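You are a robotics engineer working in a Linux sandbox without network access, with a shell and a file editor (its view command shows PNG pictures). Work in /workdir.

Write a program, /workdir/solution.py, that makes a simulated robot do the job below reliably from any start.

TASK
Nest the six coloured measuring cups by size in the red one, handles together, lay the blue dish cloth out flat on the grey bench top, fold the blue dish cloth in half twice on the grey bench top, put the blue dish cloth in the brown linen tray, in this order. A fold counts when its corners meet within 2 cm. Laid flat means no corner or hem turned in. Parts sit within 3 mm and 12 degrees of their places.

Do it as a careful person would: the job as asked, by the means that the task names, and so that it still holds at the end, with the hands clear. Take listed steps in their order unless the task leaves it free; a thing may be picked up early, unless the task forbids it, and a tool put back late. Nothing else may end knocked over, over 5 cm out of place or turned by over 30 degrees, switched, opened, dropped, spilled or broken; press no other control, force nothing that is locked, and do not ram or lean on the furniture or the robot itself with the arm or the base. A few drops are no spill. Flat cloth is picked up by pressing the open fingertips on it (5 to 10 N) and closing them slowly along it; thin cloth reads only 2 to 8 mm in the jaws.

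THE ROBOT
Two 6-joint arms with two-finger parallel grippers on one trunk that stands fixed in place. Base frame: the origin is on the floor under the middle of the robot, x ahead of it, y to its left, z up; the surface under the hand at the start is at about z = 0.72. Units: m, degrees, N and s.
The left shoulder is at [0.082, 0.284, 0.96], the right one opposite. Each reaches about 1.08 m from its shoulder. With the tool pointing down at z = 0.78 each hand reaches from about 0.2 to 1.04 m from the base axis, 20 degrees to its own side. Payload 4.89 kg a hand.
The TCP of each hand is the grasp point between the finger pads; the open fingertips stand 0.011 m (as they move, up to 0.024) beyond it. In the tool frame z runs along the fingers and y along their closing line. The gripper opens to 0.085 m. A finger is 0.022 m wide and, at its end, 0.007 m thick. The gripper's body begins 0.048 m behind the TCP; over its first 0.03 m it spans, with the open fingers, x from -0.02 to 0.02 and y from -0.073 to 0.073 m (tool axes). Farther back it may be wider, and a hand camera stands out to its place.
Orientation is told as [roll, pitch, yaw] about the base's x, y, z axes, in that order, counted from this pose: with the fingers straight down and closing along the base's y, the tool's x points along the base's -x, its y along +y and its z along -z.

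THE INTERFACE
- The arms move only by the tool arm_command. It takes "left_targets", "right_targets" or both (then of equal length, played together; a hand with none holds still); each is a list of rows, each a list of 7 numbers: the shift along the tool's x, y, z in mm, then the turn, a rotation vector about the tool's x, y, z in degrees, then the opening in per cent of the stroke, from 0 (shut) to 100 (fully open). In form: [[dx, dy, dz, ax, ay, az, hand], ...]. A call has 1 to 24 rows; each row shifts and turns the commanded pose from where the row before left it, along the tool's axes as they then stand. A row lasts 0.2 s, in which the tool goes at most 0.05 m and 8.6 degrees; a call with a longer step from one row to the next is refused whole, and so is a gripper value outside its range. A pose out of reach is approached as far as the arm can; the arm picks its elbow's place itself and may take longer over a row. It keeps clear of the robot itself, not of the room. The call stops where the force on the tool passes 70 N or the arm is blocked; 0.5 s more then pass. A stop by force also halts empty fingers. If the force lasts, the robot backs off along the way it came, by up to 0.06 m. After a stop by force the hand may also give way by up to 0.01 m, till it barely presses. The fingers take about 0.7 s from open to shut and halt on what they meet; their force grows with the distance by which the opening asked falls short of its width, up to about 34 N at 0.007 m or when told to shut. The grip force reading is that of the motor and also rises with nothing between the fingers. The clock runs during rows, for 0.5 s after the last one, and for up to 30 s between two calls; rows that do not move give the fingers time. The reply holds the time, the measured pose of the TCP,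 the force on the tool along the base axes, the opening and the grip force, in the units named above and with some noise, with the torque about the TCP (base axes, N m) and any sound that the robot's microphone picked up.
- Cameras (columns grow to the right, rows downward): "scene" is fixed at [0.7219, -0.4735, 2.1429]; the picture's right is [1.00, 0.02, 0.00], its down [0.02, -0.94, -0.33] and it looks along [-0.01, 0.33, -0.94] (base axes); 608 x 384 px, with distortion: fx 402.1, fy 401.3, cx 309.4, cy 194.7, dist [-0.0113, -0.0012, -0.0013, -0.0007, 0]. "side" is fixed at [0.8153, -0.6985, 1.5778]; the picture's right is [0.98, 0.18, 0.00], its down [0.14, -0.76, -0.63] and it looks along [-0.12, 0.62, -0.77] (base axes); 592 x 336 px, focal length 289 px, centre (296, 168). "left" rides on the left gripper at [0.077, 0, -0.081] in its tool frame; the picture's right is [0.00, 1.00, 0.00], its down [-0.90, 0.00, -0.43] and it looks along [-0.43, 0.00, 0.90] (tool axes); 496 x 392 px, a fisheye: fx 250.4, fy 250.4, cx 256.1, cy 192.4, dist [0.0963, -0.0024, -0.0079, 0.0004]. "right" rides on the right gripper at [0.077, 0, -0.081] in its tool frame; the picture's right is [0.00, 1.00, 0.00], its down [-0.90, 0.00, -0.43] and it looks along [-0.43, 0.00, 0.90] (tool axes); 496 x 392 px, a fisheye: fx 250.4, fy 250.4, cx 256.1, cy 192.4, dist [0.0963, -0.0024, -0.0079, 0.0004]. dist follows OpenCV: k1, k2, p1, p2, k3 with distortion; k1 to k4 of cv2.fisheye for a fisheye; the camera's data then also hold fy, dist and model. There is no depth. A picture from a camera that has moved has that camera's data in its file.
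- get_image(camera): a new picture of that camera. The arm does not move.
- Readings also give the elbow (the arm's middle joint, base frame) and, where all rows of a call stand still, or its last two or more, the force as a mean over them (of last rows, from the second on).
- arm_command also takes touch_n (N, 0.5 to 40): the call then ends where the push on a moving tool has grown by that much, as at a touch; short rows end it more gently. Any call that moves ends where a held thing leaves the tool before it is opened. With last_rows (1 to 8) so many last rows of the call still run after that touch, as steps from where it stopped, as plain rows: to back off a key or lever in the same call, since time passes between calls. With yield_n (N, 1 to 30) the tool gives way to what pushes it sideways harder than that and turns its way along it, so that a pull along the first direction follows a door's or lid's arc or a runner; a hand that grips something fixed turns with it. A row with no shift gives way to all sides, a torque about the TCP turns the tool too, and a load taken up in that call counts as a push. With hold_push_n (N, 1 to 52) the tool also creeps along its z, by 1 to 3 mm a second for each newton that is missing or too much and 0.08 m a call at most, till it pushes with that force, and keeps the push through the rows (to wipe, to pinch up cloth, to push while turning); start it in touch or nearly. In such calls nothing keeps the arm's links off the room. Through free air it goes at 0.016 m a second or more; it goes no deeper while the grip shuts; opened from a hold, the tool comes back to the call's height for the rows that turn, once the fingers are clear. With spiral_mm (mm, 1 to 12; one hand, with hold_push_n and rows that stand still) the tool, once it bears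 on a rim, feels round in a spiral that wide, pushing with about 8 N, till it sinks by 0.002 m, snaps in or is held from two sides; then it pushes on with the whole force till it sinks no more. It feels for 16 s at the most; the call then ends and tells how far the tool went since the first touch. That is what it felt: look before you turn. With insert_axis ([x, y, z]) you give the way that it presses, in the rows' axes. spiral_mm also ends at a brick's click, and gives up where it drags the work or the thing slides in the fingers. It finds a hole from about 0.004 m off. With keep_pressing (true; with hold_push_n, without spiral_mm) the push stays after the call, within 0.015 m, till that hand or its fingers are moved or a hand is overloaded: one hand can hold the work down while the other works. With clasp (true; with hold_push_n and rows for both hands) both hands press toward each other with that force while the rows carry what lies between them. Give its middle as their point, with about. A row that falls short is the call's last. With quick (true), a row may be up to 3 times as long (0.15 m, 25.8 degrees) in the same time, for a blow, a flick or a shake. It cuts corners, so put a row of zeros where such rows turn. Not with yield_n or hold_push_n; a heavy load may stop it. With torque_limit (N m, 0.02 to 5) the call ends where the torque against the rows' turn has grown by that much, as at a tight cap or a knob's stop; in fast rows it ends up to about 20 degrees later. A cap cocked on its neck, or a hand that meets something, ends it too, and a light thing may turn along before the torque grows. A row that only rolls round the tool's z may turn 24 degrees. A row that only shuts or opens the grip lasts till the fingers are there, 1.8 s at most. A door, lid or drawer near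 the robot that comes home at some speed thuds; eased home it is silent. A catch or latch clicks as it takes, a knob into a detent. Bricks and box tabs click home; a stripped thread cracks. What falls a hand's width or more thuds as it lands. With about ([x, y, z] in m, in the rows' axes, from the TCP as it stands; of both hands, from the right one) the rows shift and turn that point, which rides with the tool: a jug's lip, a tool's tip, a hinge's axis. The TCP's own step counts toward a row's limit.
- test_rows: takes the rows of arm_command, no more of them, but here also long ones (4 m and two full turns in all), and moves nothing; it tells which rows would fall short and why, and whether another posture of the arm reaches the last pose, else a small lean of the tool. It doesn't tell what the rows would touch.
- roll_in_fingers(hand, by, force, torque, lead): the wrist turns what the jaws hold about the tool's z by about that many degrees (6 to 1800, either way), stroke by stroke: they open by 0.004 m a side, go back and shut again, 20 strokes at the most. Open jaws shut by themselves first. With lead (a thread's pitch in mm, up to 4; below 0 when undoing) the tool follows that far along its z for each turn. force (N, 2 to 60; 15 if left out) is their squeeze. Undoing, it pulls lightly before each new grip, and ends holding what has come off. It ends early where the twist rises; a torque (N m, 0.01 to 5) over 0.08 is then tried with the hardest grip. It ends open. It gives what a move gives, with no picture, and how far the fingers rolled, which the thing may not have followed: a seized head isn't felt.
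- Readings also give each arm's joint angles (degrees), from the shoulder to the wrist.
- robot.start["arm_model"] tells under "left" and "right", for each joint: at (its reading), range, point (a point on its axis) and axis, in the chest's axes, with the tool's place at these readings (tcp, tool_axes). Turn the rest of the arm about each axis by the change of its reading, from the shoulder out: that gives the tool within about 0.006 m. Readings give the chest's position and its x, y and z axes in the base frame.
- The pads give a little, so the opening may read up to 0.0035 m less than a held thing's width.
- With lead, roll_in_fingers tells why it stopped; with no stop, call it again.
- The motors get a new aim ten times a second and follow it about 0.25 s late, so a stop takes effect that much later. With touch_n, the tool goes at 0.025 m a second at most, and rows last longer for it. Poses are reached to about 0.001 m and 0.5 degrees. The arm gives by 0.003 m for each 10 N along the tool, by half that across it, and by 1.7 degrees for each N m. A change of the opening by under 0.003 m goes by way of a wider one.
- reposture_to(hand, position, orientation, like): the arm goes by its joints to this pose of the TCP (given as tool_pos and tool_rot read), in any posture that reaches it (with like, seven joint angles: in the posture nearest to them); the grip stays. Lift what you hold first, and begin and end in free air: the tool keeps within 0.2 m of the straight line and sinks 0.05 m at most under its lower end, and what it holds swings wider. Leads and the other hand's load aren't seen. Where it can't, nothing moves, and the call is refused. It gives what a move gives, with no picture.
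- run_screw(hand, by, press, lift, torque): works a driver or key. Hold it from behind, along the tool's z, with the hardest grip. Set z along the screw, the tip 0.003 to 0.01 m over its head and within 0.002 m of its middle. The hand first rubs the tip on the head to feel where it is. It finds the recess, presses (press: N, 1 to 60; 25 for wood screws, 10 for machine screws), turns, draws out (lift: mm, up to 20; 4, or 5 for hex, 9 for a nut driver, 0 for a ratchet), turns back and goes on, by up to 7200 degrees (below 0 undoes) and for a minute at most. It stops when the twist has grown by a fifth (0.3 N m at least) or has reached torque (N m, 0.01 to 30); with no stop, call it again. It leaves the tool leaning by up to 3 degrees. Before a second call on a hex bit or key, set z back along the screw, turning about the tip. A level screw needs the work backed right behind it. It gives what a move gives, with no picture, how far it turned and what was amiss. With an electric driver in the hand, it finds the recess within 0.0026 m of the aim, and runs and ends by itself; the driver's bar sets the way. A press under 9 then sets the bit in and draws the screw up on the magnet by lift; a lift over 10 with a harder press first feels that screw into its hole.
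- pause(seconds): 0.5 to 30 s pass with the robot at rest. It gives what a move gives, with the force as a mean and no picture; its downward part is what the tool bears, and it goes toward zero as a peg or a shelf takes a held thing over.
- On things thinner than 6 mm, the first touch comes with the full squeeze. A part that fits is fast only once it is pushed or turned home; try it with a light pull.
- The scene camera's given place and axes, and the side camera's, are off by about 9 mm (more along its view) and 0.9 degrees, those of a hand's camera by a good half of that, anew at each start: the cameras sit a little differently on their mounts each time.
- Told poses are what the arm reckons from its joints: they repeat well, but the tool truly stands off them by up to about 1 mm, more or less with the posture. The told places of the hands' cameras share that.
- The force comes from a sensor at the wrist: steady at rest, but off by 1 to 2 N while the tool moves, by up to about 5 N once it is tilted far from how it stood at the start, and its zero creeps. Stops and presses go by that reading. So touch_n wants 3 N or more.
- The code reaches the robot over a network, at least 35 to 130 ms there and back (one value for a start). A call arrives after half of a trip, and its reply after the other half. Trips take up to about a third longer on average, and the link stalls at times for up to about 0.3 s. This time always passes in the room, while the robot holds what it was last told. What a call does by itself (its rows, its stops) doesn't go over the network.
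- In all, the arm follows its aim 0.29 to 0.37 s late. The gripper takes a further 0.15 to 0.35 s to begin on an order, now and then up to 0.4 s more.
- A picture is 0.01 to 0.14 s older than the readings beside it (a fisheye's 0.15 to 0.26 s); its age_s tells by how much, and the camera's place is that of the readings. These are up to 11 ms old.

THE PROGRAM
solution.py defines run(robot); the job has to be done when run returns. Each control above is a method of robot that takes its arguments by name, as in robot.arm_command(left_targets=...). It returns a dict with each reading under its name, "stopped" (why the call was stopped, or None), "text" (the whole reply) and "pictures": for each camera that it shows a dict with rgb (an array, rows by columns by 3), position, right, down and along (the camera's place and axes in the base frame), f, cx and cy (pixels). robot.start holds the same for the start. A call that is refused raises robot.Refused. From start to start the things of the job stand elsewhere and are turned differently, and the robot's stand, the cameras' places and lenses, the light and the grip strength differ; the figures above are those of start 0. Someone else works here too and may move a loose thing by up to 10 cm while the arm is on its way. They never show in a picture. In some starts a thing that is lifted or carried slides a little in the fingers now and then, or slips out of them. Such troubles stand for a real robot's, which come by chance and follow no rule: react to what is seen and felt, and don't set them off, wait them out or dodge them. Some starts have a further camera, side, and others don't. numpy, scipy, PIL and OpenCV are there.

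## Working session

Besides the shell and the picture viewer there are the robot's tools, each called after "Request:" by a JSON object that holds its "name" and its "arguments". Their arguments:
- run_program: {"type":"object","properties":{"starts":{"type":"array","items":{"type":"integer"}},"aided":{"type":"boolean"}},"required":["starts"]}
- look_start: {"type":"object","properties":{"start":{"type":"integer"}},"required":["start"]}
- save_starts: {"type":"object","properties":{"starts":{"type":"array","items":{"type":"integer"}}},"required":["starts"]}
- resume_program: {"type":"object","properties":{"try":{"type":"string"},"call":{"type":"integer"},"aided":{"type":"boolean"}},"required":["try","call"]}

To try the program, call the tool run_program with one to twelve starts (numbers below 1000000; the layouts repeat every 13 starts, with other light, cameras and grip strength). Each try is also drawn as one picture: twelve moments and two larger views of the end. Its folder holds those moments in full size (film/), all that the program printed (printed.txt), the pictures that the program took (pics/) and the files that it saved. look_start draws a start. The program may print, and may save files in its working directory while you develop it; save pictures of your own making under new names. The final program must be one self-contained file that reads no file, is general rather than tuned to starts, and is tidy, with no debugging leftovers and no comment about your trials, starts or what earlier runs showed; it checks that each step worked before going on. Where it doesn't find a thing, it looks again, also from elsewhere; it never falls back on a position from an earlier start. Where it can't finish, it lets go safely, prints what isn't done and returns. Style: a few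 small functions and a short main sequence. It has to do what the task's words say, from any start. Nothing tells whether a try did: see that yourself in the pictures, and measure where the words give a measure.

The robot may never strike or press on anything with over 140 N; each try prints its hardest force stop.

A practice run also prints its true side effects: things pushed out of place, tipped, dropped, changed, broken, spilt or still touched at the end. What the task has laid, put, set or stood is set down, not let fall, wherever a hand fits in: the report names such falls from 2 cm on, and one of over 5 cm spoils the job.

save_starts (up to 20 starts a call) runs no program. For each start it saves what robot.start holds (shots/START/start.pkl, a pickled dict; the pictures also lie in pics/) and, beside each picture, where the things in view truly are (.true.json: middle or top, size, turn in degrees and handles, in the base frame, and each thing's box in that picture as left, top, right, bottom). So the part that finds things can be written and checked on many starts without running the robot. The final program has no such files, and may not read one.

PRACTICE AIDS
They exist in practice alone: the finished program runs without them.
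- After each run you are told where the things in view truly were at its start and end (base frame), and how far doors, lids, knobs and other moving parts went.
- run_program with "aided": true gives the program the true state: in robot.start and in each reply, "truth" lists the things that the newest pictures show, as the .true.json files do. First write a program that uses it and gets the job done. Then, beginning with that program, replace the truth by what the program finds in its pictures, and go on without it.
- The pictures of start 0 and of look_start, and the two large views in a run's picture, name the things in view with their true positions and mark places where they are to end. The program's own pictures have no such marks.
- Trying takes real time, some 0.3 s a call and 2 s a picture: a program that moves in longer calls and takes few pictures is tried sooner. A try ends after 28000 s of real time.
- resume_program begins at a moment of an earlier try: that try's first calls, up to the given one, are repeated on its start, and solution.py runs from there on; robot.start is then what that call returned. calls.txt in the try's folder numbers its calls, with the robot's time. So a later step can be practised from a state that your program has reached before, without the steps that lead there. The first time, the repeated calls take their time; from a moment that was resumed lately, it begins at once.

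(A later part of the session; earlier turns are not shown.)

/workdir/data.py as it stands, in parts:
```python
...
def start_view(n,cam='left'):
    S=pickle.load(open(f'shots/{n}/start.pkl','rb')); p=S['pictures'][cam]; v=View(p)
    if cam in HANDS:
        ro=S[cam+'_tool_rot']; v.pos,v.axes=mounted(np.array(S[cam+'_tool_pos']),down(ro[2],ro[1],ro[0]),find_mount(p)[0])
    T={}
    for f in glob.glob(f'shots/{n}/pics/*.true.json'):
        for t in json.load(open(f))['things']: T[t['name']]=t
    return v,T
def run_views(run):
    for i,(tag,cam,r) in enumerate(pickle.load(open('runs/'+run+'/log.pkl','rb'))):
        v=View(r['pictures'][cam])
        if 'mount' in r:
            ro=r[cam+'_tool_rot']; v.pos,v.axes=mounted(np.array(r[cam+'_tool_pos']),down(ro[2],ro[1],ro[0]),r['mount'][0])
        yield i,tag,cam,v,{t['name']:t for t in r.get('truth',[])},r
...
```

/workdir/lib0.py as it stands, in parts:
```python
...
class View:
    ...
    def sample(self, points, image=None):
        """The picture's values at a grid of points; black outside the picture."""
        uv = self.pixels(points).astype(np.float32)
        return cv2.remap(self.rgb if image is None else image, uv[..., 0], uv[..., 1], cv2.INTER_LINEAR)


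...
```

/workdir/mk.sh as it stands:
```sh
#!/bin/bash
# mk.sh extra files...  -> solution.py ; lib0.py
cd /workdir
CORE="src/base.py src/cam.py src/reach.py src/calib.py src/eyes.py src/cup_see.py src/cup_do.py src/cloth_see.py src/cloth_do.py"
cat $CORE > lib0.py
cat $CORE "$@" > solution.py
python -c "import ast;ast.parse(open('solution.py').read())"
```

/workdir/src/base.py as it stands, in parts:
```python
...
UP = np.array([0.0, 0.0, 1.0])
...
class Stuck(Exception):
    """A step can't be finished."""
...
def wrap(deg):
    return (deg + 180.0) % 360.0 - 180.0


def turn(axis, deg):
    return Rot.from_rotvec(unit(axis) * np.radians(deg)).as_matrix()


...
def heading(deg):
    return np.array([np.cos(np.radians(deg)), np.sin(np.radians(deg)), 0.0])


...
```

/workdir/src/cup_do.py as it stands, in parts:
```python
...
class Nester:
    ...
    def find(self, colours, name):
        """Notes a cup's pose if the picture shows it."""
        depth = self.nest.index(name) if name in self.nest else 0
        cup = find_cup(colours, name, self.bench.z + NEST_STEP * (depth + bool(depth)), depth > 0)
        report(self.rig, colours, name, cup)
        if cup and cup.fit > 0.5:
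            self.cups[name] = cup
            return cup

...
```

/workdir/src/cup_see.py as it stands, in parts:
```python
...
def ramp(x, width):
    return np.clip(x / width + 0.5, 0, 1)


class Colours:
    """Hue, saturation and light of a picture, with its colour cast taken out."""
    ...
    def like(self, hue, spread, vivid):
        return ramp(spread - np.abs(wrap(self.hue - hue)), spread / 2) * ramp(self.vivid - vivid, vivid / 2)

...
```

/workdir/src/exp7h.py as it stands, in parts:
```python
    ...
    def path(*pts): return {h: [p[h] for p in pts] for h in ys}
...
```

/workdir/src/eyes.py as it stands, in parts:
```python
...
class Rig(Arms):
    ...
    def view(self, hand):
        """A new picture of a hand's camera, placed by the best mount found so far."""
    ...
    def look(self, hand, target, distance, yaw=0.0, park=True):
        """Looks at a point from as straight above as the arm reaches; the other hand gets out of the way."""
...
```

```bash
cd /workdir; cat > src/bench.py <<'EOF'


BENCH_Z = 0.72
TRAY_SIDE, TRAY_WALL, TRAY_FLOOR = 0.22, 0.03, 0.005
Tray = namedtuple("Tray", "middle yaw")


def bench_grid(xs, ys, height=0.0, cell=0.002):
    x, y = np.meshgrid(np.arange(*xs, cell), np.arange(*ys, cell), indexing="ij")
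    return np.stack([x, y, np.full(x.shape, BENCH_Z + height)], axis=-1)


def find_edge(colours):
    """The x of the bench top's near edge, or None."""
    grid = bench_grid((0.3, 0.66), (-0.42, 0.1))
    strips = cv2.blur(colours.view.sample(grid, colours.rgb), (15, 1))
    shown = colours.view.sample(grid, np.ones_like(colours.light)) > 0.99
    step = np.linalg.norm(np.log(strips[4:] + 1) - np.log(strips[:-4] + 1), axis=2) * (shown[4:] & shown[:-4])
    clear = np.percentile(step, 40, axis=1)
    return grid[2 + clear.argmax(), 0, 0] if clear.max() > 0.05 else None


def wooden_patches(colours, edge, height):
    """The brown patches on the bench, each as its points at that height."""
    grid = bench_grid((edge + 0.01, edge + 0.62), (-0.68, 0.55), height)
    brown = colours.view.sample(grid, colours.like(25, 26, 0.22).astype(np.float32)) > 0.5
    labels, count = ndimage.label(ndimage.binary_fill_holes(cv2.morphologyEx(brown.astype(np.uint8), cv2.MORPH_OPEN, np.ones((3, 3)))))
    return [grid[labels == label] for label in np.nonzero(np.bincount(labels.ravel()) > 4000)[0] if label]


def find_tray(colours, edge):
    """The tray by its rim, or None. The rim's far sides count, since the near ones are seen with their wall."""
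    for points in wooden_patches(colours, edge, TRAY_WALL):
        _, sides, angle = cv2.minAreaRect(points[:, :2].astype(np.float32))
        if all(-0.015 < side - TRAY_SIDE < 0.035 for side in sides):
            yaw = wrap(4 * angle) / 4
            middle = (BENCH_Z + TRAY_FLOOR) * UP
            for axis in (heading(yaw), heading(yaw + 90)):
                low, high = np.min(points @ axis), np.max(points @ axis)
                share = ramp(colours.view.pos @ axis - (low + high) / 2, 0.3)
                middle = middle + axis * (share * (low + TRAY_SIDE / 2) + (1 - share) * (high - TRAY_SIDE / 2))
            return Tray(middle, yaw)


def find_board(colours, edge, tray):
    """The middle of the board's side that faces the tray, or None."""
    patches = [p for p in wooden_patches(colours, edge, 0) if p[:, 1].min() > tray.middle[1] + TRAY_SIDE]
    if patches:
        points = max(patches, key=len)
        xs = np.unique(points[:, 0])
        return np.array([np.median(xs), np.median([points[points[:, 0] == x, 1].min() for x in xs]), BENCH_Z])


class Bench:
    """The bench top's near edge, the tray, and the lane for the cloth between the tray and the cups' board."""

    def __init__(self, rig):
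        self.edge = self.tray = self.board = None
        for aim in ((0.53, -0.08), (0.66, -0.15), (0.45, -0.15), (0.7, 0.0)):
            colours = Colours(rig.look("right", np.array([*aim, BENCH_Z]), 0.5))
            self.edge = self.edge or find_edge(colours)
            if self.edge and self.update(colours):
                return
        raise Stuck("the bench, its board and the tray can't be made out")

    def update(self, colours):
        """Takes over what this picture shows of the tray and the board; tells whether both are known."""
        self.tray = find_tray(colours, self.edge) or self.tray
        if self.tray and self.board is None:
            self.board = find_board(colours, self.edge, self.tray)
        return self.board is not None

    @property
    def cups(self):
        return self.board + [0.04, 0.2, 0.04]

    @property
    def lane(self):
        turned = np.radians(self.tray.yaw)
        return (self.board[1] + self.tray.middle[1] + TRAY_SIDE / 2 * (np.cos(turned) + abs(np.sin(turned)))) / 2

    def at(self, x, height=0.0):
        return np.array([x, self.lane, BENCH_Z + height])

    def clear(self, point):
        """How far a fingertip at this point is from the tray and from the bench's edge."""
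        off = (point - self.tray.middle) @ turn(UP, self.tray.yaw)
        return min(np.abs(off[:2]).max() - TRAY_SIDE / 2, point[0] - self.edge + 0.012)
EOF
sed -i 's/self\.bench\.z/BENCH_Z/g; s/bench\.z/BENCH_Z/g' src/cup_do.py
sed -i 's#src/cup_see.py src/cup_do.py #src/cup_see.py src/bench.py src/cup_do.py #' mk.sh; ./mk.sh
cat > t7.py <<'EOF'
from data import *
import sys,os
np.set_printoptions(precision=1,suppress=True,linewidth=200)
for run in sorted(glob.glob('runs/008_*')):
    k=int(run.split('start')[1]); _,T0=start_view(k); e0=T0['grey bench top']['top'][0]-0.345
    out=str(k)
    for i,tag,cam,v,T,r in run_views(os.path.basename(run)):
        if cam=='right':
            C=Colours(v); e=find_edge(C); tr=find_tray(C,e0); t=T.get('linen tray',T0['linen tray'])
            b=tr and find_board(C,e0,tr)
            out+=' | %s %s %s %s'%(e and round((e-e0)*1000), tr and ((tr.middle-t['top'])*1000)[:2], tr and round(wrap(4*(tr.yaw-t['yaw']))/4,1), b is not None and round((b[1]-T0['drying board']['centre'][1]+.1675)*1000,1))
    print(out)
EOF
python t7.py
```

```text
1 | -4 [-0.6  6.6] 0.8 48.5 | -6 [-2.3  7. ] 0.0 48.5 | -4 [-2.3  7. ] 0.0 46.5 | 204 [-2.9  7. ] 0.0 46.5 | 210 [-0.9  7. ] 0.0 48.5
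10 | -10 [-3.4  1.3] -0.3 44.5 | -10 [-3.1  2. ] -0.3 46.5 | -10 [-3.8  2.9] -0.5 46.5 | -10 [-3.6  2.1] -0.5 44.5 | -4 [-3.7  0.9] -0.3 44.5
11 | -10 [-6.8  2.8] 0.2 115.5 | -8 [-6.4  2.6] 0.3 116.5 | -10 [-7.3  3.3] 0.0 114.5 | -10 [-6.8  1.7] 0.2 114.5 | -8 [-6.6  3.2] 0.0 116.5
12 | -2 [ 0.2 -2.3] -0.2 42.5 | -2 [ 1.6 -1.9] -0.3 42.5 | -2 [ 1.2 -2.5] -0.5 42.5 | 78 [ 1.7 -3.2] -0.3 42.5 | 82 [ 0.7 -2.6] -0.3 42.5
5 | -8 [-3.   2.2] -0.1 46.5 | -8 [-2.7  1.7] -0.2 44.5 | -8 [-2.1  2.1] 0.0 44.5 | -8 [-3.7  1.8] -0.2 44.5 | -8 [-3.6  1.5] -0.0 44.5
6 | 232 [-2.3  3.6] -0.1 46.5 | None [-2.3  3.9] -0.1 46.5 | 260 [-2.1  4. ] -0.1 46.5 | 262 [-2.4  4.1] 0.1 46.5 | None [-2.2  3.4] 0.1 46.5
7 | 232 [-5.5 -2.1] 0.4 42.5 | None [-4.8 -1.3] 0.7 42.5 | None [-5.4 -1.5] 0.5 44.5 | 236 [-4.9 -1.5] 0.7 42.5 | None [-5.4 -1. ] 0.5 44.5
8 | -6 [-2.6  1.6] 0.4 46.5 | -8 [-3.3  2.2] 0.3 46.5 | -6 [-2.9  2.1] 0.3 46.5 | 152 [-2.9  1.3] 0.3 44.5 | 156 [-2.6  1.3] 0.3 44.5
```

```bash
cd /workdir; ls; cat mk.sh; wc -l src/*.py
```

```text
data.py
lib0.py
logsheet.py
mk.sh
mock.py
pics
row.py
runs
sheet.py
shots
solution.py
src
start0
t2.py
t3.py
t4.py
t5.py
t6.py
t7.py
t_cup.py
tops.py
view
zoom.py
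#!/bin/bash
# mk.sh extra files...  -> solution.py ; lib0.py
cd /workdir
CORE="src/base.py src/cam.py src/reach.py src/calib.py src/eyes.py src/cup_see.py src/bench.py src/cup_do.py src/cloth_see.py src/cloth_do.py"
cat $CORE > lib0.py
cat $CORE "$@" > solution.py
python -c "import ast;ast.parse(open('solution.py').read())"
   139 src/base.py
    88 src/bench.py
    65 src/calib.py
    51 src/cam.py
   126 src/cloth_do.py
   113 src/cloth_see.py
   304 src/cup_do.py
   189 src/cup_see.py
    63 src/dbg.py
    56 src/exp1.py
     6 src/exp10.py
    23 src/exp10h.py
    12 src/exp11.py
    25 src/exp12.py
    34 src/exp13.py
    34 src/exp14.py
     7 src/exp15.py
    66 src/exp2.py
   106 src/exp3.py
    61 src/exp4.py
    72 src/exp5.py
    29 src/exp6.py
    34 src/exp7.py
    17 src/exp7h.py
    16 src/exp8.py
     8 src/exp9.py
    32 src/exph.py
    41 src/eyes.py
    65 src/reach.py
  1882 total
```

```bash
cd /workdir; cat src/base.py src/cam.py src/reach.py src/calib.py src/eyes.py
```

```text
import functools
import itertools
from collections import namedtuple

import cv2
import numpy as np
from scipy import ndimage
from scipy.spatial.transform import Rotation as Rot

HANDS = ("left", "right")
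OUTWARD = {"left": 1.0, "right": -1.0}
DOWN = np.diag([-1.0, 1.0, -1.0])      # tool axes with the fingers straight down
UP = np.array([0.0, 0.0, 1.0])
STROKE = 0.085
STILL = [(None, None, None)]          # a waypoint that keeps position, axes and gap


class Stuck(Exception):
    """A step can't be finished."""


def unit(v):
    v = np.asarray(v, float)
    return v / max(np.linalg.norm(v), 1e-12)


def wrap(deg):
    return (deg + 180.0) % 360.0 - 180.0


def turn(axis, deg):
    return Rot.from_rotvec(unit(axis) * np.radians(deg)).as_matrix()


def down(yaw=0.0, pitch=0.0, roll=0.0):
    """Tool axes for an orientation told as the robot tells it."""
    return Rot.from_euler("xyz", [roll, pitch, yaw], degrees=True).as_matrix() @ DOWN


def tip_reach(gap):
    """How far the fingertips stand beyond the TCP at this opening."""
    sine = 0.651 - (STROKE - gap) / 0.1143
    return 0.011 + 0.05715 * (np.sqrt(1 - sine ** 2) - 0.759)


def solve(misfit, x, soft, prior=None, rounds=4):
    """Robust least squares from x on; a prior is (expected values, weights). Also gives the misfit left."""
    expected, weights = prior or (x, np.full(len(x), 1e-3))
    for _ in range(rounds):
        left = misfit(x)
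        slopes = np.stack([(misfit(x + d) - left) / 1e-5 for d in np.eye(len(x)) * 1e-5], axis=1)
        trust = 1 / (1 + (left / soft) ** 2)
        normal = slopes.T @ (slopes * trust[:, None]) + np.diag(weights ** 2)
        x = x - np.linalg.solve(normal, slopes.T @ (trust * left) + weights ** 2 * (x - expected))
    return x, misfit(x)


def heading(deg):
    return np.array([np.cos(np.radians(deg)), np.sin(np.radians(deg)), 0.0])


def bearing(v):
    return np.degrees(np.arctan2(v[1], v[0]))


def level(v):
    return np.array([v[0], v[1], 0.0])


def swing_twist(start, end):
    """The turn between two tool orientations: a tilt of the tool's z (rotation vector), then a roll (degrees)."""
    relative = start.T @ end
    axis = np.cross(UP, relative[:, 2])
    swing = unit(axis) * np.arctan2(np.linalg.norm(axis), relative[2, 2])
    return swing, bearing((Rot.from_rotvec(-swing).as_matrix() @ relative)[:, 0])


class Arms:
    """Moves of both hands to poses in the base frame."""

    def __init__(self, robot):
        self.robot = robot
        self.now = robot.start
        self.gap = {h: min(self.now[h + "_finger_gap"], STROKE) for h in HANDS}

    def pos(self, hand):
        return np.array(self.now[hand + "_tool_pos"], float)

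    def rot(self, hand):
        roll, pitch, yaw = self.now[hand + "_tool_rot"]
        return down(yaw, pitch, roll)

    def force(self, hand):
        return np.array(self.now.get(hand + "_mean force", self.now[hand + "_force"]), float)

    def width(self, hand):
        return self.now[hand + "_finger_gap"]

    def rows(self, paths, step, spin):
        """Rows that take each hand through its (position, axes, gap) waypoints, in step with the other."""
        state = {h: (self.pos(h), self.rot(h), self.gap[h]) for h in paths}
        rows = {h: [] for h in paths}
        for k in range(max(len(path) for path in paths.values())):
            legs, count = {}, 1
            for h, path in paths.items():
                p0, r0, _ = state[h]
                state[h] = [old if new is None else new for old, new in zip(state[h], (path[k:] + STILL)[0])]
                p1, r1, gap = state[h]
                swing, twist = swing_twist(r0, r1)
                twist += 360 * round((wrist_roll(h, p0, r0) - wrist_roll(h, p1, r1) - twist) / 360)
                legs[h] = (np.subtract(p1, p0), r0, swing, twist, gap)
                count = max(count, int(np.ceil(max(np.linalg.norm(legs[h][0]) / step,
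                                                   np.hypot(np.degrees(np.linalg.norm(swing)), twist) / spin))))
            for h, (shift, r0, swing, twist, gap) in legs.items():
                axes = [r0 @ Rot.from_rotvec(swing * t).as_matrix() @ turn(UP, twist * t)
                        for t in np.linspace(0, 1, count + 1)]
                for a, b in zip(axes, axes[1:]):
                    row = [*(a.T @ shift * 1000 / count), *Rot.from_matrix(a.T @ b).as_rotvec(degrees=True),
                           np.clip(gap / STROKE * 100, 0, 100)]
                    rows[h].append([round(float(v), 4) for v in row])
        return rows

    def move(self, paths, step=0.045, spin=8.4, **options):
        """Plays the waypoints; returns why the robot stopped, or None."""
        rows = self.rows(paths, step, spin)
        for first in range(0, len(next(iter(rows.values()))), 24):
            part = {h: r[first:first + 24] for h, r in rows.items()}
            self.now = self.robot.arm_command(**{h + "_targets": r for h, r in part.items()}, **options)
            self.gap.update({h: r[-1][6] / 100 * STROKE for h, r in part.items()})
            if self.now["stopped"]:
                break
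        return self.now["stopped"]

    def go(self, hand, pos=None, rot=None, gap=None, **options):
        return self.move({hand: [(pos, rot, gap)]}, **options)

    def picture(self, camera):
        self.shot = self.robot.get_image(camera=camera)
        return self.shot["pictures"][camera]


class View:
    """One picture with its camera."""

    def __init__(self, picture):
        self.rgb = np.asarray(picture["rgb"])
        self.pos = np.array(picture["position"], float)
        axes = np.array([picture["right"], picture["down"], picture["along"]], float).T
        self.axes = Rot.from_matrix(axes).as_matrix()
        self.focal = np.array([picture["f"], picture.get("fy", picture["f"])], float)
        self.centre = np.array([picture["cx"], picture["cy"]], float)
        self.dist = np.array(picture.get("dist", np.zeros(5)), float)
        self.fisheye = picture.get("model") == "fisheye"

    def pixels(self, points):
        """Where points of the base frame show in the picture."""
        q = (np.asarray(points, float) - self.pos) @ self.axes
        k = self.dist
        if self.fisheye:
            r = np.maximum(np.hypot(q[..., 0], q[..., 1]), 1e-9)
            t = np.minimum(np.arctan2(r, q[..., 2]), 1.45)
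            t2 = t * t
            flat = q[..., :2] * (t * (1 + t2 * (k[0] + t2 * (k[1] + t2 * (k[2] + t2 * k[3])))) / r)[..., None]
        else:
            x, y = (q[..., i] / np.maximum(q[..., 2], 1e-3) for i in (0, 1))
            r2 = np.minimum(x * x + y * y, 2.5)
            gain = 1 + r2 * (k[0] + r2 * (k[1] + r2 * k[4]))
            flat = np.stack([x * gain + 2 * k[2] * x * y + k[3] * (r2 + 2 * x * x),
                             y * gain + k[2] * (r2 + 2 * y * y) + 2 * k[3] * x * y], -1)
        return flat * self.focal + self.centre

    def rays(self, pixels):
        """Directions in the base frame of these pixels."""
        pixels = np.asarray(pixels, float)
        matrix = np.array([[self.focal[0], 0, self.centre[0]], [0, self.focal[1], self.centre[1]], [0, 0, 1]])
        undo = cv2.fisheye.undistortPoints if self.fisheye else cv2.undistortPoints
        flat = undo(pixels.reshape(-1, 1, 2), matrix, self.dist).reshape(-1, 2)
        q = np.c_[flat, np.ones(len(flat))]
        q /= np.linalg.norm(q, axis=1, keepdims=True)
        return (q @ self.axes.T).reshape(*pixels.shape[:-1], 3)

    def on_plane(self, pixels, z):
        """The points at height z that these pixels show."""
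        rays = self.rays(pixels)
        return self.pos + rays * ((z - self.pos[2]) / np.minimum(rays[..., 2:], -1e-3))

    def sample(self, points, image=None):
        """The picture's values at a grid of points; black outside the picture."""
        uv = self.pixels(points).astype(np.float32)
        return cv2.remap(self.rgb if image is None else image, uv[..., 0], uv[..., 1], cv2.INTER_LINEAR)


ARM_BASE = {"left": np.array([0.06, 0.42, 0.96]), "right": np.array([0.06, -0.42, 0.96])}
FULL_STRETCH = 0.805                   # shoulder to first wrist joint, elbow still a little bent
FULL_ROLL = 173.5                      # of the last joint, either way
HAND_BALLS = np.array([[0, 0.03, -0.01, 0.016], [0, -0.03, -0.01, 0.016], [0, 0.042, -0.055, 0.026],   # centre, radius
                       [0, -0.042, -0.055, 0.026], [0, 0, -0.11, 0.045], [0, 0, -0.175, 0.048],
                       [0, 0, -0.242, 0.07], [0.077, 0, -0.09, 0.032]])


def first_wrist(hand, pos, rot):
    """The first wrist joint seen from the shoulder, and the arm's heading, with the tool at this pose."""
    wrist = np.asarray(pos) - 0.242 * rot[:, 2] - ARM_BASE[hand]
    swing = np.degrees(np.arcsin(min(0.134 / np.hypot(*wrist[:2]), 1.0)))
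    ahead = heading(bearing(wrist) + OUTWARD[hand] * swing)
    return wrist - 0.1 * unit(np.cross(rot[:, 2], np.cross(UP, ahead))), ahead


def stretch(hand, pos, rot):
    joint, ahead = first_wrist(hand, pos, rot)
    return np.hypot(joint @ ahead, joint[2])


def wrist_roll(hand, pos, rot):
    """The angle of the arm's last joint with the tool at this pose."""
    link = np.cross(rot[:, 2], np.cross(UP, first_wrist(hand, pos, rot)[1])) @ rot
    return bearing(-link)


def within_roll(hand, pos, rot, side):
    """The nearest orientation that the last joint reaches when it is wound to that side (1 or -1)."""
    beyond = wrap(wrist_roll(hand, pos, rot) - side * (FULL_ROLL - 1))
    return rot @ turn(UP, beyond) if 0 < beyond * side < 90 else rot


def reaches(hand, pos, rot):
    return stretch(hand, pos, rot) < FULL_STRETCH and abs(wrist_roll(hand, pos, rot)) < FULL_ROLL


def leaned(hand, pos, rot, axis=None, most=60):
    """The orientation nearest to rot, leaned outward (about axis, if given) as far as the arm needs to reach pos."""
    outward = np.cross(unit(level(np.asarray(pos) - ARM_BASE[hand])), UP)
    axis = outward if axis is None else axis * np.sign(axis @ outward)
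    for angle in range(0, most + 1, 2):
        tilted = turn(axis, angle) @ rot
        if stretch(hand, pos, tilted) < FULL_STRETCH:
            break
    return tilted


def arm_balls(hand, pos, rot):
    """Balls (centre and radius) that cover the hand, the wrist and the forearm."""
    joint, ahead = first_wrist(hand, pos, rot)
    inline = (joint @ ahead) * ahead + joint[2] * UP
    span = np.linalg.norm(inline)
    along = (0.425 ** 2 - 0.392 ** 2 + span ** 2) / (2 * span)
    rise = unit(np.cross(inline, np.cross(UP, ahead))) * np.sqrt(max(0.425 ** 2 - along ** 2, 0))
    links = np.vstack([joint, np.linspace(inline, inline * along / span + rise, 6)]) + ARM_BASE[hand]
    return np.r_[np.c_[pos + HAND_BALLS[:, :3] @ rot.T, HAND_BALLS[:, 3]], np.c_[links, np.full(7, 0.065)]]


def room_between(poses):
    """The least distance between the two arms at these tool poses."""
    a, b = (arm_balls(h, *poses[h][:2]) for h in HANDS)
    return np.min(np.linalg.norm(a[:, None, :3] - b[:, :3], axis=2) - a[:, 3:] - b[:, 3])


CAMERA_AT = np.array([0.077, 0.0, -0.081])
CAMERA_AXES = Rot.from_euler("xz", [-25.5, 90], degrees=True).as_matrix()
PAD_EDGES = [((11, 44.6, 8.9), (11, 48.6, 8.9), (0, 0, -1), 4),       # ends (mm, tool frame), inward, points
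             ((6, 42.75, 11.1), (-6, 42.75, 11.1), (0, 1, 0), 6),
             ((-9.6, 42.6, 4), (-9.7, 42.6, -20), (1, 0, 0), 10),
             ((11, 50, 7.5), (11, 50, 5.5), (0, -1, 0), 3)]


def mounted(pos, rot, mount):
    """Place and axes of a hand camera for a tool pose and the camera's offset on its mount."""
    return pos + rot @ (CAMERA_AT + mount[:3]), rot @ Rot.from_rotvec(mount[3:]).as_matrix() @ CAMERA_AXES


def value_at(image, uv):
    return ndimage.map_coordinates(image, [uv[..., 1], uv[..., 0]], order=1, mode="nearest")


def pad_outline():
    """Points on the outline of the open finger pads, with the directions along it and into the pad."""
    points, along, inward = [], [], []
    for side in (np.array([1, 1, 1]), np.array([1, -1, 1])):
        for a, b, inside, count in PAD_EDGES:
            points.append(np.linspace(a, b, count) * side / 1000)
            along.append(np.tile(unit(np.subtract(b, a)) * side, (count, 1)))
            inward.append(np.tile(inside * side, (count, 1)))
    return np.vstack(points), np.vstack(along), np.vstack(inward)


def edge_normals(view, points, along, inward):
    """Pixels of outline points, and the picture directions that lead outward across the outline."""
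    uv = view.pixels(points)
    tangent = view.pixels(points + 1e-4 * along) - uv
    normal = tangent[:, ::-1] * [1, -1] / np.maximum(np.linalg.norm(tangent, axis=1, keepdims=True), 1e-12)
    inside = view.pixels(points + 1e-4 * inward) - uv
    return uv, -normal * np.sign(np.sum(normal * inside, axis=1, keepdims=True))


def find_mount(picture):
    """A hand camera's offset on its mount (shift, turn) from where the open fingers show, and the misfit."""
    view = View(picture)
    light = cv2.GaussianBlur(view.rgb.max(axis=2).astype(np.float32), (0, 0), 0.8)
    pads = pad_outline()

    def outline(mount):
        view.pos, view.axes = mounted(np.zeros(3), np.eye(3), mount)
        return edge_normals(view, *pads)

    def contrast(mount):
        uv, normal = outline(mount)
        ratio = (value_at(light, uv + 2.5 * normal) + 5) / (value_at(light, uv - 2.5 * normal) + 5)
        return np.log(ratio).clip(-1, 0.7).sum()

    span = np.arange(-0.012, 0.0121, 0.0015)
    mount = max((np.array([x, y, 1.4 * z, 0, 0, 0]) for x in span for y in span for z in span[::2]), key=contrast)
    steps = np.arange(-4, 4.1, 0.25)
    for _ in range(4):
        uv, normal = outline(mount)
        slope = np.gradient(value_at(light, uv[:, None] + steps[:, None] * normal[:, None]), axis=1)
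        slope = np.maximum(slope - 0.5 * slope.max(axis=1, keepdims=True), 1e-9)
        seen = uv + normal * (slope @ steps / slope.sum(axis=1))[:, None]
        mount, left = solve(lambda m: np.sum((outline(m)[0] - seen) * normal, axis=1), mount, 0.4,
                            prior=(np.zeros(6), np.repeat([80.0, 100.0], 3)))
    return mount, np.mean(np.abs(left))


PARK = {"left": np.array([0.52, 0.40, 1.0]), "right": np.array([0.52, -0.40, 1.0])}
SIGHT = np.array([-0.14, 0.0, 0.99])   # the middle of what a hand camera sees past its fingers, in tool axes


def other(hand):
    return HANDS[hand == "left"]


class Rig(Arms):
    """The arms with their hand cameras."""

    def __init__(self, robot):
        super().__init__(robot)
        self.mount = {h: find_mount(robot.start["pictures"][h]) for h in HANDS}

    def view(self, hand):
        """A new picture of a hand's camera, placed by the best mount found so far."""
        picture = self.picture(hand)
        if self.mount[hand][1] > 0.22 and self.width(hand) > STROKE - 0.0003:
            self.mount[hand] = min(self.mount[hand], find_mount(picture), key=lambda found: found[1])
        view = View(picture)
        view.pos, view.axes = mounted(self.pos(hand), self.rot(hand), self.mount[hand][0])
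        return view

    def look(self, hand, target, distance, yaw=0.0, park=True):
        """Looks at a point from as straight above as the arm reaches; the other hand gets out of the way."""
        axis = np.cross(unit(level(target - ARM_BASE[hand])), UP)
        roll = wrist_roll(hand, target, down(yaw))
        yaw -= np.sign(roll) * max(abs(roll) - FULL_ROLL + 20, 0)
        for lean in range(0, 50, 2):
            rot = turn(axis, lean) @ down(yaw) @ turn([0, 1, 0], 8)
            pos = target - rot @ (distance * SIGHT + CAMERA_AT)
            if reaches(hand, pos, rot):
                break
        paths = {hand: [(pos, rot, None)] + STILL * 2}
        if park:
            paths[other(hand)] = [(PARK[other(hand)], down(), None)]
        self.move(paths)
        return self.view(hand)
```

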